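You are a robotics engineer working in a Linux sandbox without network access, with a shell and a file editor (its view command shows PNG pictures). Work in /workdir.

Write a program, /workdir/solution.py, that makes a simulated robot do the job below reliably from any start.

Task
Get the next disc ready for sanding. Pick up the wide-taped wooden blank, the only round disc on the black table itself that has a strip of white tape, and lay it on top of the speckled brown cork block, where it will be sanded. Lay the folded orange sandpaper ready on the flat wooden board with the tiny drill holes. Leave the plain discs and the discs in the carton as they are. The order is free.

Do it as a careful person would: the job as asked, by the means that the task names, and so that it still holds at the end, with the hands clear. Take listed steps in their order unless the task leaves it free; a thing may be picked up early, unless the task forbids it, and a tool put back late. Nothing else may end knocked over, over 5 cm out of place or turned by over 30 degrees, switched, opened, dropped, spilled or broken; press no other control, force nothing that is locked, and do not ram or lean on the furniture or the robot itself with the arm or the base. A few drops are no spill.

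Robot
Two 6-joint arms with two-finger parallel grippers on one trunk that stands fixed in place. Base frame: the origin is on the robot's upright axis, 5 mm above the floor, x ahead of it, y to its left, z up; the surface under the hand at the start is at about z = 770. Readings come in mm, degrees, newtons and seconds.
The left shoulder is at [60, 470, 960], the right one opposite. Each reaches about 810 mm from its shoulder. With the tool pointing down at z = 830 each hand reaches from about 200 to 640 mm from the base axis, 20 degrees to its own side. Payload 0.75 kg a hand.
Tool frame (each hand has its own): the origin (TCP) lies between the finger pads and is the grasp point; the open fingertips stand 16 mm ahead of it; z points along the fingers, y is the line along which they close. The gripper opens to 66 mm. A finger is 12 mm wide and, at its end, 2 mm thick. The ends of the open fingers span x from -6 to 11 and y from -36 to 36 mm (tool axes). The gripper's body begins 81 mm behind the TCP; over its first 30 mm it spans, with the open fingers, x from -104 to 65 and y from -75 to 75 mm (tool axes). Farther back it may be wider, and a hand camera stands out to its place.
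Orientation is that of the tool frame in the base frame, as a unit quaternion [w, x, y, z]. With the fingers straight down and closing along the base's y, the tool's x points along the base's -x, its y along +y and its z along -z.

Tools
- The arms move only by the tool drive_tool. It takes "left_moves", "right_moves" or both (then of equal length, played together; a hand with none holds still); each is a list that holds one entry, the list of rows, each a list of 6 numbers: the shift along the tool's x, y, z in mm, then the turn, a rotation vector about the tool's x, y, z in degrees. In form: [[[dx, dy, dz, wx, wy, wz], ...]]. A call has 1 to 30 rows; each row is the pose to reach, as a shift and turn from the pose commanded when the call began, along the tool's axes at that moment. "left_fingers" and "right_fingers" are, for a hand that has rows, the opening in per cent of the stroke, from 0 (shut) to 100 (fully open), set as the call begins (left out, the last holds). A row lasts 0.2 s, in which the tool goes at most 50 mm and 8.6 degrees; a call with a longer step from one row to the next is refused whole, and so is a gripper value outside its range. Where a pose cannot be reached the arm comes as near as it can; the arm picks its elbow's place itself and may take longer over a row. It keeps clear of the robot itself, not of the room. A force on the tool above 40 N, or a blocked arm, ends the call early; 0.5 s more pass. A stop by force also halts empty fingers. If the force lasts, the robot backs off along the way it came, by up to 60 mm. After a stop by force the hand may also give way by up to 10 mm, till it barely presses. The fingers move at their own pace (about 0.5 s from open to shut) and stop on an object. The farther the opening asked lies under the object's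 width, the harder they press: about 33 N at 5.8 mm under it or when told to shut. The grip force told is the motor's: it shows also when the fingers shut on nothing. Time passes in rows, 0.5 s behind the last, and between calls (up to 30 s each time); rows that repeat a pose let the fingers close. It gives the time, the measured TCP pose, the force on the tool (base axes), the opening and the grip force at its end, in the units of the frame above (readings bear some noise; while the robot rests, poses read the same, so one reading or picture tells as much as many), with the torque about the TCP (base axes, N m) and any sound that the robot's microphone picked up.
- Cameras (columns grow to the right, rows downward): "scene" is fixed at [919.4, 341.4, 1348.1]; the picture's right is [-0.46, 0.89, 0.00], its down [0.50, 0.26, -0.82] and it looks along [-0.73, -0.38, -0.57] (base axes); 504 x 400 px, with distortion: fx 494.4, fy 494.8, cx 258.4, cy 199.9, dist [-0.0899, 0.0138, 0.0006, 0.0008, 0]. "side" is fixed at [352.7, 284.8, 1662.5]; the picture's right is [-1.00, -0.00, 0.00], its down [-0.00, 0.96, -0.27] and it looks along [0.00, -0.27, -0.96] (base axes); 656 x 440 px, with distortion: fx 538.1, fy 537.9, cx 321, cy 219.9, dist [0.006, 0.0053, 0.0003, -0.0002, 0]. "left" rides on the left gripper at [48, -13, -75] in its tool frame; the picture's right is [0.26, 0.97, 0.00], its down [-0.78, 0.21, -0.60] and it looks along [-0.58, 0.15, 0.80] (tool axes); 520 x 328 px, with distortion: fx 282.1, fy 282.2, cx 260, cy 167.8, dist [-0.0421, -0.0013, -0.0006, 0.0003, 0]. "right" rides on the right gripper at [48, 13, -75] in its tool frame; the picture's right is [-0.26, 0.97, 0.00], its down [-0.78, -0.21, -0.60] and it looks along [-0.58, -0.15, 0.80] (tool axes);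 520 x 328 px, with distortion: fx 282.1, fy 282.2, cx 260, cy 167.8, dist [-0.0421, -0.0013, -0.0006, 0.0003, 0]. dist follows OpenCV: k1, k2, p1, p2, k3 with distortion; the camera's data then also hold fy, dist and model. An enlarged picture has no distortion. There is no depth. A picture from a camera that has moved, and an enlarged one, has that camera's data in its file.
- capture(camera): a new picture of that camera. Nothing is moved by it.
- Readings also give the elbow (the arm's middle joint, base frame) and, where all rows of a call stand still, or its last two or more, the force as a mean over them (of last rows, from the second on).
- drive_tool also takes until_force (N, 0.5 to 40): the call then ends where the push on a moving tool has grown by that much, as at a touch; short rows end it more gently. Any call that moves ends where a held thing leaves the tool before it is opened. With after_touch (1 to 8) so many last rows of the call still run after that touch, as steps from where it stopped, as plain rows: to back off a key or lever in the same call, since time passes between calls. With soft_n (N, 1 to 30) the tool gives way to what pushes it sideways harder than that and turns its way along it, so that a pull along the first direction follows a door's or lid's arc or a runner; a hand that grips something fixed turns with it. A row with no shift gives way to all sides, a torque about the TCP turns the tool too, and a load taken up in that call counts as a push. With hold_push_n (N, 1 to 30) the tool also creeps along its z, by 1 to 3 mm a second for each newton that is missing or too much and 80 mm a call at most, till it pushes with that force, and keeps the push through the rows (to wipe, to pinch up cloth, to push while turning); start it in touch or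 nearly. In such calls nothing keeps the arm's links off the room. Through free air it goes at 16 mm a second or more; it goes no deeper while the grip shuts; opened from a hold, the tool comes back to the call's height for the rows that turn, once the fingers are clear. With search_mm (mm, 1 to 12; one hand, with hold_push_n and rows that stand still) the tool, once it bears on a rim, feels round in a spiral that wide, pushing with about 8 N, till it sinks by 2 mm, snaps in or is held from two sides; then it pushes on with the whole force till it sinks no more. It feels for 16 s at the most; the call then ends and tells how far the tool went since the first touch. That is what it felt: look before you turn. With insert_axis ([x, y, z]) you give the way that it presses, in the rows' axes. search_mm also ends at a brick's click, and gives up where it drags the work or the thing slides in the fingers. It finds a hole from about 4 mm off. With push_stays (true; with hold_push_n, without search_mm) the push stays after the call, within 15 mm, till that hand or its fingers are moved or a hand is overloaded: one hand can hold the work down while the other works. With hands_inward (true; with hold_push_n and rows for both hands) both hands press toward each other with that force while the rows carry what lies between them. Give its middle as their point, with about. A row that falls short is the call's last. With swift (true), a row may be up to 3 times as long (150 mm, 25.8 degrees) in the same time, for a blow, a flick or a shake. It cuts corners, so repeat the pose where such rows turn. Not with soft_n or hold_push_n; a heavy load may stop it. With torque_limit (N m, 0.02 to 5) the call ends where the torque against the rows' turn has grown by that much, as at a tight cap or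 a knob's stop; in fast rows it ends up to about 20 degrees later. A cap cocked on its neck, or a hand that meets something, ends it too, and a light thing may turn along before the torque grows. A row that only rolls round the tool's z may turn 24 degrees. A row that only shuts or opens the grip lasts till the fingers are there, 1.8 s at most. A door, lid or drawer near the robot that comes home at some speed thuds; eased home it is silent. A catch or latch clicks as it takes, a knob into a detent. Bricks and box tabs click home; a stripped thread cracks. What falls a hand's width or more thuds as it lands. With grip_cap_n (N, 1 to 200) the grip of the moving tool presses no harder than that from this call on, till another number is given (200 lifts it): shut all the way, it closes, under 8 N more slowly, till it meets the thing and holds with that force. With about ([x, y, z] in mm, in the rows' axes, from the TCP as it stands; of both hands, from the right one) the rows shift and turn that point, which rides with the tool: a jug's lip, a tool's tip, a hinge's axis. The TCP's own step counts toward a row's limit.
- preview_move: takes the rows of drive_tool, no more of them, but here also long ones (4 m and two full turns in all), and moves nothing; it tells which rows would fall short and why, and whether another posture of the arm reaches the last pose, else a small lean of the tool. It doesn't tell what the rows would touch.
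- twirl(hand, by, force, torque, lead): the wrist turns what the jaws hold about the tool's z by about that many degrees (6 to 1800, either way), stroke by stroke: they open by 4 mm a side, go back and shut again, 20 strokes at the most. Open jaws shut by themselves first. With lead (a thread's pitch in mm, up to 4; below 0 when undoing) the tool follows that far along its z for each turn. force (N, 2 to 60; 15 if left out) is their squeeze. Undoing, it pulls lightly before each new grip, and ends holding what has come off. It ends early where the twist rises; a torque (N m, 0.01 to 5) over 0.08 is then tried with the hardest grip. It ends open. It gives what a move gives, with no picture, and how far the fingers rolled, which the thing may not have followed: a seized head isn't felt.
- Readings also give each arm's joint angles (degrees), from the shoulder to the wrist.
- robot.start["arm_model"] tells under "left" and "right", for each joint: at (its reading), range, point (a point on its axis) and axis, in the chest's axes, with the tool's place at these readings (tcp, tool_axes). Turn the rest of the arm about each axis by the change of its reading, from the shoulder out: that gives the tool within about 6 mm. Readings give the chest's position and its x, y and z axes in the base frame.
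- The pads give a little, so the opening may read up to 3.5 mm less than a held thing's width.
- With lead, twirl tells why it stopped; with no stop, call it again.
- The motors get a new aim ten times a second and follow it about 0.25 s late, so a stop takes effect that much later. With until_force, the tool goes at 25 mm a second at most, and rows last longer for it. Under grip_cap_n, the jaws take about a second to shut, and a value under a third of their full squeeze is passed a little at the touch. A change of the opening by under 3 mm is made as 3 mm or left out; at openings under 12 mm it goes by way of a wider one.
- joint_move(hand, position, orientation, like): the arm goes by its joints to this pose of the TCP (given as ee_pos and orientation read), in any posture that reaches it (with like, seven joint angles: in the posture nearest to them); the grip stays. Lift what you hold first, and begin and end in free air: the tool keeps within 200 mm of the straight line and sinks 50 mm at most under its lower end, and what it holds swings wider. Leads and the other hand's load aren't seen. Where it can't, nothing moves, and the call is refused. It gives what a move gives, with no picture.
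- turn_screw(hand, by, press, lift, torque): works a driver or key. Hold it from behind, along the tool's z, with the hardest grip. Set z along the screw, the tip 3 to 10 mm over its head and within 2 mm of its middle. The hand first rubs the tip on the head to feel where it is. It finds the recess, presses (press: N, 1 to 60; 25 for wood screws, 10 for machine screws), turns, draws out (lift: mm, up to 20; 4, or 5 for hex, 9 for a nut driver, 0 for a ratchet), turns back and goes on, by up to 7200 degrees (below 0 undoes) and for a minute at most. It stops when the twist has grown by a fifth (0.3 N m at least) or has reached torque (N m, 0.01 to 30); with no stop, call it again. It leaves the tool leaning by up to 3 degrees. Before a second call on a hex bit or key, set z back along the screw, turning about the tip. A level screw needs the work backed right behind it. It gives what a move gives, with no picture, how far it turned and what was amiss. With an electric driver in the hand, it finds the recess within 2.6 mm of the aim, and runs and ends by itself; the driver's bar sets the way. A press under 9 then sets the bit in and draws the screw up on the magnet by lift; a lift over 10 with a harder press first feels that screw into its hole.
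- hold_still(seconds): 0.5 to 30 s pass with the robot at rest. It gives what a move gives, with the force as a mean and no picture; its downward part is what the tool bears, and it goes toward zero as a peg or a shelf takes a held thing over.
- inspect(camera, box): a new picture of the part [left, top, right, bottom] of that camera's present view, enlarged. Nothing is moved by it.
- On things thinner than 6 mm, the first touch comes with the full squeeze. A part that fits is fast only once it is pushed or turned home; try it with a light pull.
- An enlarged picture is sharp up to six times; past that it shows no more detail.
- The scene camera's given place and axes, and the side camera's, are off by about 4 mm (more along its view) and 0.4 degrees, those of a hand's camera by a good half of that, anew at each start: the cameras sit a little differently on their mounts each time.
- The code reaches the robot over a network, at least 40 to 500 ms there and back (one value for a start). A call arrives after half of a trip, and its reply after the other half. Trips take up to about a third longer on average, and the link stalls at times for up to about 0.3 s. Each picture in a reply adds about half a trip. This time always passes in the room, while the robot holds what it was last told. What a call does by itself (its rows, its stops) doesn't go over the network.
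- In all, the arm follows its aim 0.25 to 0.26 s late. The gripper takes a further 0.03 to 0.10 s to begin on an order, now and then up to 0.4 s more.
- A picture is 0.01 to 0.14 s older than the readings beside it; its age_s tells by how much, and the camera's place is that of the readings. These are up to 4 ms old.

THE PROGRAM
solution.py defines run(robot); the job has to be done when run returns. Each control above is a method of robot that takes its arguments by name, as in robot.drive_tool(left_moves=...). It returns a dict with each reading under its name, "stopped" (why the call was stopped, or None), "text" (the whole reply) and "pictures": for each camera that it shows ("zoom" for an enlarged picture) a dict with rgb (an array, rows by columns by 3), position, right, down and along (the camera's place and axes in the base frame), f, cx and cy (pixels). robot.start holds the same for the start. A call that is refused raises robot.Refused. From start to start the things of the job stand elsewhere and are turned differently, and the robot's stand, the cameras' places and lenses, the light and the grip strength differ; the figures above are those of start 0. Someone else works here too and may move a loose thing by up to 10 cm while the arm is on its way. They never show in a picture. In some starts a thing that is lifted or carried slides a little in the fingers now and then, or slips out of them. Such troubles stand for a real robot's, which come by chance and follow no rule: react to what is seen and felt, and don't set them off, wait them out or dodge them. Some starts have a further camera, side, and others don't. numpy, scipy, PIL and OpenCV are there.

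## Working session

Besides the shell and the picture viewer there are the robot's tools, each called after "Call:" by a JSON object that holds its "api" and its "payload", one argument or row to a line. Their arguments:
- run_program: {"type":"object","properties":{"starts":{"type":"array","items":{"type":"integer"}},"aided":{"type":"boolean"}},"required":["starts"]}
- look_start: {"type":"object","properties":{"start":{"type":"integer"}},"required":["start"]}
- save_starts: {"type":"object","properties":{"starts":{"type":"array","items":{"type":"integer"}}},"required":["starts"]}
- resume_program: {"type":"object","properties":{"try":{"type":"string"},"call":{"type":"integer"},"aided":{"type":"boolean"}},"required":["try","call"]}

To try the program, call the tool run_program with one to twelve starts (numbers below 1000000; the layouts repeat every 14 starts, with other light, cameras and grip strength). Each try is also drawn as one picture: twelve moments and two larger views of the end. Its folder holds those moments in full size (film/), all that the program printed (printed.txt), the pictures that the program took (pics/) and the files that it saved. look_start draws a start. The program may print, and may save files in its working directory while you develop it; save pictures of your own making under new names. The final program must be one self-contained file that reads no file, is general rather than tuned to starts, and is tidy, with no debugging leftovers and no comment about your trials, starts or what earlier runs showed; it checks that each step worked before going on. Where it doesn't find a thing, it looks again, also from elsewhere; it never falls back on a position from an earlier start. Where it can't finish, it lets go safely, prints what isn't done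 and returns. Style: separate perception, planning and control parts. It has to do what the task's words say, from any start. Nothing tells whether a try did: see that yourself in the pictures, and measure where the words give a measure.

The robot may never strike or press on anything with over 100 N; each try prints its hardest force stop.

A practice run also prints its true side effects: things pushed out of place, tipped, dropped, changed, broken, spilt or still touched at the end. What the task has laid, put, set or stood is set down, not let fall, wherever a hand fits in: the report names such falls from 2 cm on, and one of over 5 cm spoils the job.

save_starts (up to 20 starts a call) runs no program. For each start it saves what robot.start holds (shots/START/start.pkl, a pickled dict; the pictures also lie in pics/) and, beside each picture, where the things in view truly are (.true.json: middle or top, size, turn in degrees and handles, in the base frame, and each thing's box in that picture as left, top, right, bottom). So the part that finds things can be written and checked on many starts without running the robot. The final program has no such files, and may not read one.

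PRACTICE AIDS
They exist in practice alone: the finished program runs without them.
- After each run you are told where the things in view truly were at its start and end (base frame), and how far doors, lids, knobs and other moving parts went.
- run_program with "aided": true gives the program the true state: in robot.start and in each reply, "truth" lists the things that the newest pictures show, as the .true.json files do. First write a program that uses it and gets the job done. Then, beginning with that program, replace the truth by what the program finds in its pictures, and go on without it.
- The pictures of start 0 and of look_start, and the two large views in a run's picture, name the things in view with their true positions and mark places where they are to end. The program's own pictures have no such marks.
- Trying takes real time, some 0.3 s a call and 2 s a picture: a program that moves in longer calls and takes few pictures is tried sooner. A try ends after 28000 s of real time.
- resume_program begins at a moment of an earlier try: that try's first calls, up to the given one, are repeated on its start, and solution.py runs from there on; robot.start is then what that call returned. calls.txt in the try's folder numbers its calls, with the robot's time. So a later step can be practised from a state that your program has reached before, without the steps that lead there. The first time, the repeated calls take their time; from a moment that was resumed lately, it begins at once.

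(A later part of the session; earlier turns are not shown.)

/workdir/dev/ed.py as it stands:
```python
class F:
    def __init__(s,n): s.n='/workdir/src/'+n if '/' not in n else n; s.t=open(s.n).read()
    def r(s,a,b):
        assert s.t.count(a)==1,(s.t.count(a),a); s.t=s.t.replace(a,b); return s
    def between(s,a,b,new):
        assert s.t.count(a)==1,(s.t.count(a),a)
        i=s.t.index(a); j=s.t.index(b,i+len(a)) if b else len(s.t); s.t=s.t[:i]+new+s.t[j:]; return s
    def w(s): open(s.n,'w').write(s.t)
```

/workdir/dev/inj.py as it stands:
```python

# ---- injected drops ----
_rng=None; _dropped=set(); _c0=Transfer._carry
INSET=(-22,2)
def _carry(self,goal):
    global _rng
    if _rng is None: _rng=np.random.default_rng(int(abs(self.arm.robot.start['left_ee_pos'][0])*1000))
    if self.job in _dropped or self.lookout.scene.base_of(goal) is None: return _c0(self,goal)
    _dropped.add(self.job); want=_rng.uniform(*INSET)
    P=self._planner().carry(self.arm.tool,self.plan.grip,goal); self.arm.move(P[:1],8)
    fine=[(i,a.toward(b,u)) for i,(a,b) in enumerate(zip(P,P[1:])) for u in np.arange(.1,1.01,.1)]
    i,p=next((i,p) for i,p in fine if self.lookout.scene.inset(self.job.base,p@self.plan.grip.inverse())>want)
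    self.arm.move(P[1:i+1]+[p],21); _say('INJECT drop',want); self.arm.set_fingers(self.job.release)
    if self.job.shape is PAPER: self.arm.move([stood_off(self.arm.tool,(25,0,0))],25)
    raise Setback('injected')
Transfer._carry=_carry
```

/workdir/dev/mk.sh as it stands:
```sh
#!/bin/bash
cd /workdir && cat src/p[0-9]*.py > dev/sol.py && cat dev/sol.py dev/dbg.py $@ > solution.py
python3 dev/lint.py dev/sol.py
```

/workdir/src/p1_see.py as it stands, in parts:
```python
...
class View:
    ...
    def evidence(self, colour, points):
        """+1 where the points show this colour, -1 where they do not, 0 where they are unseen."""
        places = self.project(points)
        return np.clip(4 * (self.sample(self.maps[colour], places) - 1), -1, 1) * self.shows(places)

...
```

```bash
cd /workdir && PYTHONPATH=dev python3 - <<'E'
from ed import F
F('p1_see.py').r('''        evidence[leaf & (red < 0.7 * np.percentile(red, 75)) & (evidence > 0)] = 0
''','''        shaded = red < 0.7 * np.percentile(red, 75)
        evidence -= (evidence > 0) * np.where(leaf, shaded, 0.2 * ~shaded)
''').w()
E
dev/mk.sh dev/inj.py; cd dev; (python3 k4.py '014*' > o1.txt &  python3 t5.py >o2.txt; wait; cat o1.txt; tail -70 o2.txt | cut -c1-170)
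```

```text
.014_start16 24 paper [2.8 2.7 2.2 2.2] n [19.7  3.  53.4] 5.4s
014_start16 55 paper [3.  2.8 2.2 2.3] n [19.6  3.  53.4] 5.0s
014_start16 78 paper [3.1 2.7 2.1 1.9] n [19.6  3.  53.4] 5.8s
.014_start18 24 paper [6.4 5.4 5.1 0.9] n [11.7 12.4 54.4] 4.3s
014_start18 91 paper [6.2 5.8 4.5 1. ] n [11.7 12.4 54.4] 4.1s
.014_start19 24 paper [2.1 3.  1.5 2.5] n [18.3 -1.4 54. ] 4.6s
014_start19 45 paper [2.1 2.9 1.5 2.4] n [18.  -1.4 54.1] 4.5s
014_start19 70 paper [4.1 4.9 2.4 3.2] n [19.7 -1.6 53.5] 4.5s
.014_start21 24 paper [1.9 2.3 2.1 2.5] n [17.6  5.4 53.9] 6.5s
014_start21 46 disc [-2.  -0.6 -1.4] n [ 17.2 -32.1  43.8] paper [2.  2.4 2.1 2.5] n [17.7  5.4 53.9] 6.4s
.014_start24 24 paper [6.9 8.5 5.6 7.1] n [19.7  1.7 53.4] 4.9s
014_start24 44 disc [-0.7  0.2 -1.1] n [ 23.6 -25.   45.5] paper [7.3 8.7 5.6 7. ] n [19.8  1.3 53.4] 4.7s
014_start24 272 disc [-1.3 -0.8 -0.3] n [ 24.9 -23.7  45.5] paper [6.4 7.9 5.1 6.5] n [19.7  1.5 53.5] 4.7s
0 cam [ 919.  341. 1348.]  sand:[0] m0.77 bad0.00 carton [ -66. -165.] -10 s0.74 m0.93 2.8s
1 cam [1215.  -68. 1550.]  carton [ -52. -173.] -9 s1.00 m0.99 2.7s
2 cam [ -52. -370. 1559.]  sand:[0] m0.77 bad0.00 carton [-113. -151.] -9 s0.90 m0.32 2.9s
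3 cam [ 857.  360. 1352.]  sand:[0] m0.66 bad0.00 carton [ -70. -158.] -9 s0.80 m0.84 2.7s
4 cam [ 825. -243. 1394.]  carton [ -58. -158.] -10 s0.59 m0.95 2.1s
5 cam [ 762.  330. 1447.]  sand:[0] m0.77 bad0.00 carton [ -65. -168.] -9 s0.91 m0.96 2.3s
6 cam [1018. -457. 1737.]  sand:[0] m0.76 bad0.00 carton [173. 453.] -17 s1.00 m0.40 2.9s
7 cam [ 687. -480. 1479.]  sand:[0] m0.77 bad0.00 carton [-175. -113.] -28 s0.73 m0.15 2.8s
8 cam [1107. -119. 1701.]  sand:[0] m0.72 bad0.00 carton [ -66. -163.] -10 s1.00 m1.00 2.5s
9 cam [ 836.  319. 1402.]  carton [ -45. -155.] -9 s0.74 m0.96 2.6s
10 cam [ 762.   44. 1568.]  sand:[0] m0.74 bad0.00 carton [ -70. -156.] -11 s1.00 m0.91 2.2s
11 cam [ -34.  350. 1545.]  carton [ -61. -153.] -10 s1.00 m0.87 2.7s
12 cam [ 627.  428. 1469.]  carton [ -73. -168.] -8 s1.00 m0.87 2.3s
13 cam [1160.  338. 1576.]  cork:[0] m1.00 bad0.81 carton [ -69. -171.] -10 s1.00 m0.94 3.1s
14 cam [1173.  576. 1472.]  carton [ -45. -149.] -9 s1.00 m0.91 3.2s
15 cam [ 886. -184. 1385.]  carton [ -48. -169.] -9 s0.74 m0.96 2.6s
16 cam [-119. -355. 1502.]  carton [ -75. -170.] -13 s0.60 m0.83 3.1s
17 cam [ 685.  405. 1472.]  carton [ -66. -160.] -9 s1.00 m1.00 2.5s
18 cam [ 811. -216. 1429.]  sand:[0] m0.56 bad0.00 carton [ -60. -161.] -9 s0.60 m0.98 2.4s
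19 cam [ 817.  247. 1436.]  sand:[0] m0.79 bad0.00 carton [ -67. -157.] -11 s1.00 m0.77 2.6s
20 cam [ 954.   41. 1455.]  sand:[0] m0.58 bad0.00 carton [ -66. -162.] -10 s0.73 m0.64 2.8s
21 cam [1176.  448. 1571.]  sand:[0] m0.68 bad0.00 carton [ -71. -178.] -10 s1.00 m0.89 3.3s
22 cam [-180.  477. 1348.]  carton [ -54. -173.] -9 s1.00 m0.65 3.8s
23 cam [ 797.  183. 1488.]  carton [ -55. -164.] -9 s0.90 m0.96 2.4s
24 cam [ 792.  371. 1486.]  carton [ -65. -155.] -10 s1.00 m0.91 2.3s
25 cam [ 755.   40. 1549.]  sand:[0] m0.77 bad0.00 carton [ -57. -166.] -9 s0.75 m0.96 2.4s
26 cam [ 875. -255. 1414.]  dril:[] m0.00 bad0.42 sand:[0] m0.70 bad0.00 carton [ -71. -155.] -8 s0.66 m0.85 2.5s
27 cam [ 797. -175. 1470.]  sand:[0] m0.72 bad0.00 carton [ -66. -166.] -9 s0.68 m0.85 2.5s
28 cam [ 838. -331. 1332.]  dril:[1] m0.77 bad0.51 sand:[0] m0.48 bad0.00 carton [ -58. -165.] -10 s0.60 m0.87 2.7s
29 cam [ 753.   32. 1537.]  sand:[0] m0.73 bad0.00 carton [ -67. -160.] -9 s1.00 m0.89 2.6s
30 cam [ 727.  -27. 1556.]  sand:[0] m0.72 bad0.00 carton [ -65. -162.] -10 s1.00 m0.97 2.6s
31 cam [ 922.  621. 1639.]  sand:[0] m0.64 bad0.00 carton [ -67. -169.] -11 s1.00 m0.87 2.7s
32 cam [ 793.  914. 1467.]  dril:[2] m0.91 bad0.44 sand:[0] m0.69 bad0.00 tape:[0] m0.77 bad0.70 carton [ -61. -168.] -8 s1.00 m0.60 3.4s
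33 cam [ 829.  270. 1412.]  sand:[0] m0.64 bad0.00 carton [ -68. -168.] -10 s0.92 m0.60 2.8s
34 cam [ 523. -509. 1508.]  sand:[0] m0.78 bad0.00 carton [-277.  107.] -41 s1.00 m0.09 2.3s
35 cam [ 933.  277. 1381.]  sand:[0] m0.57 bad0.00 carton [ -74. -167.] -7 s0.71 m0.72 2.9s
36 cam [ 770.   40. 1550.]  sand:[0] m0.72 bad0.00 carton [-52.   0.] 6 s1.00 m0.17 2.0s
37 cam [ 804. -342. 1302.]  dril:[1] m0.71 bad0.34 carton [-110. -125.] -73 s0.78 m0.06 2.8s
38 cam [ 728.  502. 1432.]  carton [ -65. -167.] -10 s1.00 m0.76 2.9s
39 cam [ 446.  530. 1520.]  sand:[0] m0.65 bad0.00 carton [ -56. -168.] -11 s1.00 m0.84 2.8s
5040 cam [ 946.  760. 1552.]  carton [ -55. -165.] -10 s1.00 m0.65 3.3s
15041 cam [ 948.  -81. 1297.]  sand:[0] m0.58 bad0.00 carton [ -67. -166.] -11 s0.77 m0.83 2.8s
25042 cam [ 762.  409. 1473.]  sand:[0] m0.60 bad0.00 carton [ -61. -155.] -10 s1.00 m0.63 2.3s
35043 cam [ 770. -151. 1510.]  sand:[0] m0.75 bad0.00 carton [ -65. -160.] -10 s0.79 m0.96 2.4s
45044 cam [ 884.  263. 1489.]  carton [ -93. -163.] -7 s0.86 m0.37 2.7s
55045 cam [1198.  404. 1498.]  dril:[0] m1.00 bad0.77 carton [ -63. -151.] -8 s1.00 m0.96 3.2s
100056 cam [ 782.  257. 1489.]  sand:[0] m0.67 bad0.00 carton [ -68. -169.] -8 s0.80 m0.90 2.1s
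165046 cam [ 856.  454. 1346.]  carton [ -60. -162.] -10 s0.82 m0.65 2.8s
200057 cam [ 858. -175. 1400.]  dril:[0] m1.00 bad0.69 sand:[0] m0.79 bad0.00 carton [ -55. -160.] -9 s0.65 m1.00 2.5s
275047 cam [ 967.  138. 1340.]  sand:[0] m0.76 bad0.00 carton [ -64. -153.] -8 s0.81 m0.95 2.5s
300058 cam [-169.  452. 1395.]  carton [ -52. -165.] -10 s1.00 m0.65 3.4s
385048 cam [ 856.  143. 1545.]  carton [ -65. -162.] -9 s0.81 m0.98 2.4s
400059 cam [ 893.  266. 1351.]  carton [ -54. -159.] -8 s0.69 m0.94 2.4s
495049 cam [ 878.  443. 1804.]  carton [ -60. -147.] -10 s1.00 m0.94 2.3s
505050 cam [ 946.  185. 1378.]  sand:[0] m0.77 bad0.00 carton [ -66. -159.] -9 s0.67 m0.97 2.6s
615051 cam [ 771.  -92. 1560.]  sand:[0] m0.69 bad0.00 carton [ -60. -162.] -9 s0.73 m0.97 2.3s
725052 cam [ 875.  100. 1540.]  sand:[0] m0.68 bad0.00 carton [ -82. -164.] -9 s0.89 m0.71 2.6s
835053 cam [ 947.  490. 1729.]  carton [ -62. -161.] -9 s1.00 m0.97 2.9s
945054 cam [ 873.  750. 1527.]  dril:[1] m0.98 bad0.39 sand:[0] m0.64 bad0.00 carton [ -65. -181.] -9 s1.00 m0.60 2.7s
999055 cam [ 825.   42. 1470.]  carton [ -58. -157.] -9 s1.00 m0.98 2.3s
```

Call:
{"api": "run_program", "payload": {
  "starts": [16,18,19,21,24],
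  "aided": true
}}

```text
start 16: the program ran to its end; ended at 166 s after 95 calls; force stops 0; side effects: none; picture: runs/015_start16/film.png
truly, at the start (base frame, mm): wide-taped wooden blank middle [367.0, -37.0, 777.0], turned -90.0 degrees; sanding block middle [281.0, 70.0, 791.0], turned 124.0 degrees; folded sandpaper middle [526.0, -124.0, 786.0], its own corners [[490.0, -105.0, 776.0], [491.0, -113.0, 807.0], [554.0, -100.0, 807.0], [552.0, -92.0, 776.0]], 53% lying open; scrap backing board top [403.0, -142.0, 794.0], turned 103.0 degrees; white tape strip middle [460.0, -298.0, 856.0], turned -22.0 degrees; narrow-taped wooden blank middle [463.0, -305.0, 853.0], turned -88.0 degrees; wooden blank middle [460.0, -267.0, 830.0], turned 9.0 degrees; wooden key fob middle [428.0, -321.0, 840.0], turned -73.0 degrees; wooden blank middle [448.0, -268.0, 821.0], turned 96.0 degrees; wooden blank middle [478.0, -310.0, 848.0], turned -17.0 degrees; wooden blank middle [470.0, -317.0, 847.0], turned -50.0 degrees; wooden blank middle [509.0, -283.0, 851.0], turned 120.0 degrees; wooden blank middle [501.0, -303.0, 848.0], turned -13.0 degrees; wooden blank middle [491.0, -312.0, 846.0], turned 48.0 degrees; wooden blank middle [490.0, -297.0, 836.0], turned -31.0 degrees; wooden blank middle [470.0, -278.0, 818.0], turned 4.0 degrees
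truly, at the end (base frame, mm): wide-taped wooden blank middle [280.0, 72.0, 807.0], turned -106.0 degrees; sanding block middle [278.0, 69.0, 791.0], turned 124.0 degrees; folded sandpaper middle [407.0, -146.0, 804.0], its own corners [[367.0, -157.0, 794.0], [374.0, -162.0, 825.0], [411.0, -110.0, 825.0], [404.0, -105.0, 794.0]], 54% lying open; scrap backing board top [403.0, -142.0, 794.0], turned 103.0 degrees; drill battery middle [271.0, 444.0, 811.0], turned -90.0 degrees; cordless drill middle [364.0, 413.0, 815.0], turned -90.0 degrees; drill trigger middle [394.0, 441.0, 812.0], slid to -0.0 (shut 0.0, open 8.0); black cash book cover middle [340.0, 470.0, 783.0], turned to -0.0 degrees (shut 0.0, open 175.0); black cash book middle [340.0, 468.0, 780.0], turned -90.0 degrees; drill direction switch middle [407.0, 420.0, 816.0], slid to 3.0 (shut -3.0, open 3.0); drill torque collar middle [444.0, 458.0, 813.0], turned to 288.0 degrees (shut 0.0, open 288.0); chuck sleeve middle [449.0, 489.0, 813.0], turned to 0.0 degrees (shut 0.0, open 180.0); patterned exercise book cover middle [415.0, 466.0, 787.0], turned to -0.0 degrees (shut 0.0, open 175.0); patterned exercise book middle [416.0, 464.0, 785.0], turned -87.0 degrees; stapled order booklet middle [422.0, 437.0, 776.0], turned -84.0 degrees; drill speed slider middle [468.0, 416.0, 813.0], slid to 0.0 (shut 0.0, open 10.0)
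truly, parts that move: drill trigger slides from 0 (shut) to 8 (open) mm: -0 at the start, -0 to -0 on the way, -0 at the end; black cash book cover turns from 0 (shut) to 175 (open) degrees: -0 at the start, -0 to -0 on the way, -0 at the end; drill direction switch slides from -3 (shut) to 3 (open) mm: 3 at the start, 3 to 3 on the way, 3 at the end; drill torque collar turns from 0 (shut) to 288 (open) degrees: 288 at the start, 288 to 288 on the way, 288 at the end; chuck sleeve turns from 0 (shut) to 180 (open) degrees: 0 at the start, 0 to 0 on the way, 0 at the end; patterned exercise book cover turns from 0 (shut) to 175 (open) degrees: -0 at the start, -0 to -0 on the way, -0 at the end; drill speed slider slides from 0 (shut) to 10 (open) mm: 0 at the start, 0 to 0 on the way, 0 at the end
Setback: injected.
Setback: injected.
Done: the taped disc lies on the cork block and the sandpaper on the drilled board.

start 18: the program ran to its end; ended at 161 s after 101 calls; force stops 0; side effects: none; picture: runs/015_start18/film.png
truly, at the start (base frame, mm): wide-taped wooden blank middle [407.0, 86.0, 777.0], turned -84.0 degrees; sanding block middle [361.0, 173.0, 790.0], turned -119.0 degrees; folded sandpaper middle [575.0, 17.0, 785.0], its own corners [[536.0, 32.0, 775.0], [539.0, 24.0, 806.0], [600.0, 44.0, 806.0], [597.0, 52.0, 775.0]], 53% lying open; scrap backing board top [374.0, -1.0, 793.0], turned 16.0 degrees; scrap backing board middle [374.0, -1.0, 784.0], turned 16.0 degrees; white tape strip middle [404.0, 88.0, 778.0], turned -80.0 degrees; sanded wooden disc middle [530.0, 267.0, 783.0], turned -84.0 degrees; sanded wooden disc middle [524.0, 253.0, 777.0], turned -84.0 degrees; sanded wooden disc middle [532.0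, 237.0, 780.0], turned -84.0 degrees; sanded wooden disc middle [546.0, 261.0, 787.0], turned -84.0 degrees; sanded wooden disc middle [535.0, 287.0, 780.0], turned -84.0 degrees; wooden key fob middle [498.0, -190.0, 840.0], turned -67.0 degrees; white tape strip middle [527.0, -163.0, 856.0], turned -16.0 degrees; sanded wooden disc middle [554.0, 216.0, 781.0], turned -85.0 degrees; narrow-taped wooden blank middle [531.0, -170.0, 852.0], turned -82.0 degrees; wooden blank middle [512.0, -134.0, 820.0], turned 102.0 degrees
truly, at the end (base frame, mm): wide-taped wooden blank middle [363.0, 171.0, 807.0], turned -62.0 degrees; sanding block middle [364.0, 176.0, 790.0], turned -119.0 degrees; folded sandpaper middle [373.0, 1.0, 803.0], its own corners [[360.0, 40.0, 793.0], [355.0, 33.0, 825.0], [409.0, -2.0, 825.0], [414.0, 5.0, 793.0]], 54% lying open; scrap backing board top [374.0, -1.0, 793.0], turned 16.0 degrees; drill battery middle [262.0, 555.0, 811.0], turned -84.0 degrees; cordless drill middle [358.0, 534.0, 814.0], turned -84.0 degrees; black cash book cover middle [328.0, 588.0, 782.0], turned to -0.0 degrees (shut 0.0, open 175.0); black cash book middle [328.0, 587.0, 779.0], turned -84.0 degrees; drill torque collar middle [432.0, 587.0, 812.0], turned to 288.0 degrees (shut 0.0, open 288.0); drill speed slider middle [461.0, 548.0, 813.0], slid to 0.0 (shut 0.0, open 10.0); patterned exercise book cover middle [403.0, 592.0, 786.0], turned to -0.0 degrees (shut 0.0, open 175.0); patterned exercise book middle [404.0, 590.0, 784.0], turned -81.0 degrees; stapled order booklet middle [413.0, 564.0, 776.0], turned -78.0 degrees; chuck sleeve middle [435.0, 618.0, 813.0], turned to 0.0 degrees (shut 0.0, open 180.0); small tape roll middle [501.0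, 467.0, 784.0], turned -84.0 degrees; paper receipt middle [482.0, 605.0, 787.0], its own corners [[455.0, 645.0, 787.0], [463.0, 560.0, 787.0], [509.0, 565.0, 787.0], [501.0, 649.0, 787.0]], 100% lying open
truly, parts that move: drill direction switch slides from -3 (shut) to 3 (open) mm: 3 at the start, 3 to 3 on the way, 3 at the end; drill trigger slides from 0 (shut) to 8 (open) mm: -0 at the start, -0 to -0 on the way, -0 at the end; black cash book cover turns from 0 (shut) to 175 (open) degrees: -0 at the start, -0 to -0 on the way, -0 at the end; drill torque collar turns from 0 (shut) to 288 (open) degrees: 288 at the start, 288 to 288 on the way, 288 at the end; drill speed slider slides from 0 (shut) to 10 (open) mm: 0 at the start, 0 to 0 on the way, 0 at the end; patterned exercise book cover turns from 0 (shut) to 175 (open) degrees: -0 at the start, -0 to -0 on the way, -0 at the end; chuck sleeve turns from 0 (shut) to 180 (open) degrees: 0 at the start, 0 to 0 on the way, 0 at the end
Setback: injected.
Setback: injected.
Done: the taped disc lies on the cork block and the sandpaper on the drilled board.

start 19: the program ran to its end; ended at 171 s after 98 calls; force stops 0; side effects: none; picture: runs/015_start19/film.png
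truly, at the start (base frame, mm): wide-taped wooden blank middle [378.0, 41.0, 782.0], turned -89.0 degrees; sanding block middle [390.0, 158.0, 796.0], turned -57.0 degrees; folded sandpaper middle [539.0, -42.0, 791.0], its own corners [[502.0, -24.0, 781.0], [504.0, -32.0, 812.0], [566.0, -18.0, 812.0], [564.0, -10.0, 781.0]], 53% lying open; scrap backing board top [323.0, -97.0, 799.0], turned 82.0 degrees; scrap backing board middle [323.0, -97.0, 790.0], turned 82.0 degrees; white tape strip middle [475.0, -217.0, 862.0], turned -21.0 degrees; wooden blank middle [475.0, -187.0, 835.0], turned 10.0 degrees; wooden blank middle [463.0, -188.0, 826.0], turned 97.0 degrees; wooden key fob middle [444.0, -242.0, 846.0], turned -72.0 degrees; narrow-taped wooden blank middle [479.0, -225.0, 858.0], turned -87.0 degrees; wooden blank middle [439.0, -192.0, 801.0], turned 84.0 degrees; wooden blank middle [465.0, -195.0, 811.0], turned -67.0 degrees; wooden blank middle [485.0, -236.0, 852.0], turned -49.0 degrees; wooden blank middle [485.0, -198.0, 824.0], turned 5.0 degrees; wooden blank middle [494.0, -230.0, 853.0], turned -16.0 degrees; shrink-wrapped fob pack middle [437.0, -242.0, 813.0], turned -87.0 degrees
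truly, at the end (base frame, mm): wide-taped wooden blank middle [389.0, 160.0, 812.0], turned -85.0 degrees; sanding block middle [388.0, 160.0, 796.0], turned -57.0 degrees; folded sandpaper middle [320.0, -99.0, 809.0], its own corners [[305.0, -61.0, 799.0], [301.0, -68.0, 830.0], [357.0, -99.0, 830.0], [361.0, -92.0, 799.0]], 53% lying open; scrap backing board top [323.0, -97.0, 799.0], turned 82.0 degrees; drill battery middle [274.0, 521.0, 817.0], turned -89.0 degrees; cordless drill middle [368.0, 491.0, 820.0], turned -89.0 degrees; drill trigger middle [397.0, 520.0, 818.0], slid to -0.0 (shut 0.0, open 8.0); black cash book cover middle [342.0, 548.0, 788.0], turned to -0.0 degrees (shut 0.0, open 175.0); drill torque collar middle [446.0, 538.0, 818.0], turned to 288.0 degrees (shut 0.0, open 288.0); patterned exercise book cover middle [418.0, 545.0, 792.0], turned to -0.0 degrees (shut 0.0, open 175.0); patterned exercise book middle [418.0, 543.0, 790.0], turned -86.0 degrees; chuck sleeve middle [451.0, 569.0, 818.0], turned to 0.0 degrees (shut 0.0, open 180.0); stapled order booklet middle [425.0, 517.0, 782.0], turned -83.0 degrees; wooden key fob middle [444.0, -242.0, 846.0], turned -72.0 degrees; paper receipt middle [497.0, 551.0, 793.0], its own corners [[474.0, 593.0, 793.0], [475.0, 508.0, 792.0], [521.0, 509.0, 792.0], [520.0, 594.0, 793.0]], 100% lying open; small tape roll middle [504.0, 413.0, 790.0], turned -89.0 degrees
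truly, parts that move: drill trigger slides from 0 (shut) to 8 (open) mm: -0 at the start, -0 to -0 on the way, -0 at the end; drill direction switch slides from -3 (shut) to 3 (open) mm: 3 at the start, 3 to 3 on the way, 3 at the end; black cash book cover turns from 0 (shut) to 175 (open) degrees: -0 at the start, -0 to -0 on the way, -0 at the end; drill torque collar turns from 0 (shut) to 288 (open) degrees: 288 at the start, 288 to 288 on the way, 288 at the end; patterned exercise book cover turns from 0 (shut) to 175 (open) degrees: -0 at the start, -0 to -0 on the way, -0 at the end; chuck sleeve turns from 0 (shut) to 180 (open) degrees: 0 at the start, 0 to 0 on the way, 0 at the end
Setback: injected.
Setback: injected.
Done: the taped disc lies on the cork block and the sandpaper on the drilled board.

start 21: the program ran to its end; ended at 148 s after 97 calls; force stops 0; side effects: none; picture: runs/015_start21/film.png
truly, at the start (base frame, mm): wide-taped wooden blank middle [419.0, -11.0, 783.0], turned -84.0 degrees; sanding block middle [319.0, 165.0, 796.0], turned -28.0 degrees; folded sandpaper middle [587.0, -80.0, 792.0], its own corners [[549.0, -65.0, 782.0], [551.0, -73.0, 813.0], [612.0, -53.0, 813.0], [610.0, -45.0, 782.0]], 53% lying open; scrap backing board top [363.0, -178.0, 799.0], turned 96.0 degrees; sanded wooden disc middle [541.0, 170.0, 790.0], turned -84.0 degrees; scrap backing board middle [363.0, -178.0, 790.0], turned 96.0 degrees; sanded wooden disc middle [536.0, 156.0, 783.0], turned -84.0 degrees; sanded wooden disc middle [543.0, 140.0, 786.0], turned -84.0 degrees; sanded wooden disc middle [557.0, 164.0, 793.0], turned -84.0 degrees; sanded wooden disc middle [546.0, 189.0, 786.0], turned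 -84.0 degrees; white tape strip middle [416.0, -10.0, 785.0], turned -80.0 degrees; sanded wooden disc middle [565.0, 119.0, 788.0], turned -84.0 degrees; sanded wooden disc middle [586.0, 187.0, 783.0], turned -84.0 degrees; sanded wooden disc middle [599.0, 154.0, 789.0], turned -84.0 degrees; sanded wooden disc middle [597.0, 181.0, 786.0], turned -84.0 degrees; sanded wooden disc middle [614.0, 132.0, 783.0], turned -84.0 degrees
truly, at the end (base frame, mm): wide-taped wooden blank middle [314.0, 164.0, 813.0], turned -89.0 degrees; sanding block middle [314.0, 164.0, 796.0], turned -28.0 degrees; folded sandpaper middle [359.0, -183.0, 810.0], its own corners [[319.0, -173.0, 800.0], [323.0, -181.0, 831.0], [381.0, -154.0, 831.0], [377.0, -146.0, 800.0]], 53% lying open; scrap backing board top [363.0, -178.0, 799.0], turned 96.0 degrees; drill battery middle [272.0, 456.0, 817.0], turned -84.0 degrees; cordless drill middle [368.0, 436.0, 821.0], turned -84.0 degrees; drill trigger middle [394.0, 467.0, 818.0], slid to -0.0 (shut 0.0, open 8.0); black cash book cover middle [338.0, 490.0, 789.0], turned to -0.0 degrees (shut 0.0, open 175.0); black cash book middle [338.0, 488.0, 786.0], turned -83.0 degrees; drill direction switch middle [410.0, 447.0, 822.0], slid to 3.0 (shut -3.0, open 3.0); drill torque collar middle [442.0, 490.0, 819.0], turned to 288.0 degrees (shut 0.0, open 288.0); chuck sleeve middle [444.0, 520.0, 819.0], turned to 0.0 degrees (shut 0.0, open 180.0); patterned exercise book cover middle [413.0, 494.0, 793.0], turned to -0.0 degrees (shut 0.0, open 175.0); drill chuck middle [444.0, 524.0, 819.0], turned to 0.0 degrees (shut 0.0, open 360.0); patterned exercise book middle [413.0, 492.0, 791.0], turned -81.0 degrees; stapled order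 booklet middle [423.0, 466.0, 782.0], turned -77.0 degrees
truly, parts that move: drill trigger slides from 0 (shut) to 8 (open) mm: -0 at the start, -0 to -0 on the way, -0 at the end; black cash book cover turns from 0 (shut) to 175 (open) degrees: -0 at the start, -0 to -0 on the way, -0 at the end; drill direction switch slides from -3 (shut) to 3 (open) mm: 3 at the start, 3 to 3 on the way, 3 at the end; drill torque collar turns from 0 (shut) to 288 (open) degrees: 288 at the start, 288 to 288 on the way, 288 at the end; chuck sleeve turns from 0 (shut) to 180 (open) degrees: 0 at the start, 0 to 0 on the way, 0 at the end; patterned exercise book cover turns from 0 (shut) to 175 (open) degrees: -0 at the start, -0 to -0 on the way, -0 at the end; drill chuck turns from 0 (shut) to 360 (open) degrees: 0 at the start, 0 to 0 on the way, 0 at the end; drill speed slider slides from 0 (shut) to 10 (open) mm: 0 at the start, 0 to 0 on the way, 0 at the end
Setback: injected.
Setback: injected.
Done: the taped disc lies on the cork block and the sandpaper on the drilled board.

start 24: the program ran to its end; ended at 172 s after 107 calls; force stops 0; side effects: none; picture: runs/015_start24/film.png
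truly, at the start (base frame, mm): wide-taped wooden blank middle [420.0, 116.0, 782.0], turned -95.0 degrees; sanding block middle [319.0, 195.0, 796.0], turned 118.0 degrees; folded sandpaper middle [571.0, 16.0, 791.0], its own corners [[536.0, 38.0, 781.0], [537.0, 30.0, 812.0], [601.0, 37.0, 812.0], [600.0, 46.0, 781.0]], 53% lying open; scrap backing board top [309.0, -37.0, 799.0], turned 125.0 degrees; scrap backing board middle [309.0, -37.0, 790.0], turned 125.0 degrees; wooden key fob middle [456.0, -172.0, 846.0], turned -78.0 degrees; white tape strip middle [490.0, -151.0, 862.0], turned -27.0 degrees; wooden blank middle [493.0, -121.0, 835.0], turned 4.0 degrees; narrow-taped wooden blank middle [493.0, -159.0, 858.0], turned -93.0 degrees; shrink-wrapped fob pack middle [450.0, -172.0, 813.0], turned -93.0 degrees; wooden blank middle [498.0, -171.0, 852.0], turned -55.0 degrees; wooden blank middle [507.0, -166.0, 853.0], turned -22.0 degrees; wooden blank middle [520.0, -153.0, 841.0], turned -36.0 degrees; wooden blank middle [519.0, -168.0, 852.0], turned 43.0 degrees; wooden blank middle [540.0, -141.0, 856.0], turned 115.0 degrees; wooden blank middle [531.0, -160.0, 854.0], turned -18.0 degrees
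truly, at the end (base frame, mm): wide-taped wooden blank middle [349.0, 238.0, 812.0], turned -99.0 degrees; sanding block middle [347.0, 236.0, 796.0], turned 117.0 degrees; folded sandpaper middle [308.0, -40.0, 809.0], its own corners [[284.0, -6.0, 799.0], [282.0, -14.0, 830.0], [344.0, -31.0, 830.0], [346.0, -23.0, 799.0]], 53% lying open; scrap backing board top [309.0, -37.0, 799.0], turned 125.0 degrees; drill battery middle [366.0, 604.0, 817.0], turned -95.0 degrees; cordless drill middle [457.0, 565.0, 820.0], turned -95.0 degrees; white tape strip middle [346.0, 241.0, 814.0], turned -95.0 degrees; drill trigger middle [488.0, 590.0, 818.0], slid to -0.0 (shut 0.0, open 8.0); black cash book cover middle [437.0, 624.0, 788.0], turned to -0.0 degrees (shut 0.0, open 175.0); black cash book middle [437.0, 622.0, 785.0], turned -95.0 degrees; patterned exercise book cover middle [512.0, 613.0, 792.0], turned to -0.0 degrees (shut 0.0, open 175.0); patterned exercise book middle [512.0, 611.0, 790.0], turned -92.0 degrees; stapled order booklet middle [516.0, 584.0, 782.0], turned -89.0 degrees; wooden key fob middle [456.0, -172.0, 846.0], turned -78.0 degrees; shrink-wrapped fob pack middle [450.0, -172.0, 813.0], turned -93.0 degrees
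truly, parts that move: drill direction switch slides from -3 (shut) to 3 (open) mm: 3 at the start, 3 to 3 on the way, 3 at the end; drill trigger slides from 0 (shut) to 8 (open) mm: -0 at the start, -0 to -0 on the way, -0 at the end; black cash book cover turns from 0 (shut) to 175 (open) degrees: -0 at the start, -0 to -0 on the way, -0 at the end; drill torque collar turns from 0 (shut) to 288 (open) degrees: 288 at the start, 288 to 288 on the way, 288 at the end; patterned exercise book cover turns from 0 (shut) to 175 (open) degrees: -0 at the start, -0 to -0 on the way, -0 at the end; chuck sleeve turns from 0 (shut) to 180 (open) degrees: 0 at the start, 0 to 0 on the way, 0 at the end
Setback: injected.
Setback: things are not as surveyed at the taped disc.
Setback: injected.
Done: the taped disc lies on the cork block and the sandpaper on the drilled board.
```

```bash
cd /workdir && grep -h "survey\|has_left" runs/015_start24/trace.txt | cut -c1-200; cat > dev/noside.py <<'E'

_run2=run
def run(robot):
    robot.start['pictures'].pop('side',None)
    _run2(robot)
E
dev/mk.sh dev/noside.py
```

```text
#6 survey z 774.4 shift [-3.  -2.3 -3.7] drill [306.6 -30.3 774.4] 125; cork  [315.8 200.8 774.4] 118; sandp [567.6  23.3 774.4] 7; carto [ 525.4 -140.5  774.4] -3; taped [416.2 122.  774.4] -0; plain
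#28 survey z 774.4 shift [-3.  -2.3 -3.7] carto [ 525.4 -140.5  774.4] -3; drill [306.6 -30.3 774.4] 125; cork  [315.8 200.8 774.4] 118; sandp [356.9 -20.8 792.9] -12; taped [416.2 122.  774.4] -0; pl
#52 survey z 774.4 shift [-3.  -2.3 -3.7] carto [ 525.4 -140.5  774.4] -3; drill [306.5 -30.4 774.4] 125; cork  [315.7 200.8 774.4] 118; sandp [305.6 -29.5 792.9] -15; taped [416.2 122.  774.4] -0; pl
   has_left cork block 0.57 0.02
Setback: things are not as surveyed at the taped disc.
#64 survey z 774.4 shift [-3.  -2.3 -3.7] carto [ 525.4 -140.5  774.4] -3; drill [306.6 -30.4 774.4] 125; cork  [347.7 242.9 774.4] 117; sandp [305.6 -29.5 792.9] -15; taped [416.2 122.  774.4] -0; pl
#84 survey z 774.4 shift [-3.  -2.3 -3.7] carto [ 525.4 -140.5  774.4] -3; drill [306.6 -30.4 774.4] 125; cork  [347.6 243.  774.4] 117; sandp [305.6 -29.5 792.9] -15; taped [386.8 172.2 774.4] 0; pla
#107 survey z 774.4 shift [-3.  -2.3 -3.7] carto [ 525.4 -140.5  774.4] -3; drill [306.6 -30.4 774.4] 125; cork  [343.7 242.1 774.4] 117; sandp [305.6 -29.5 792.9] -15; taped [344.5 243.9 803.9] 0; pl
```

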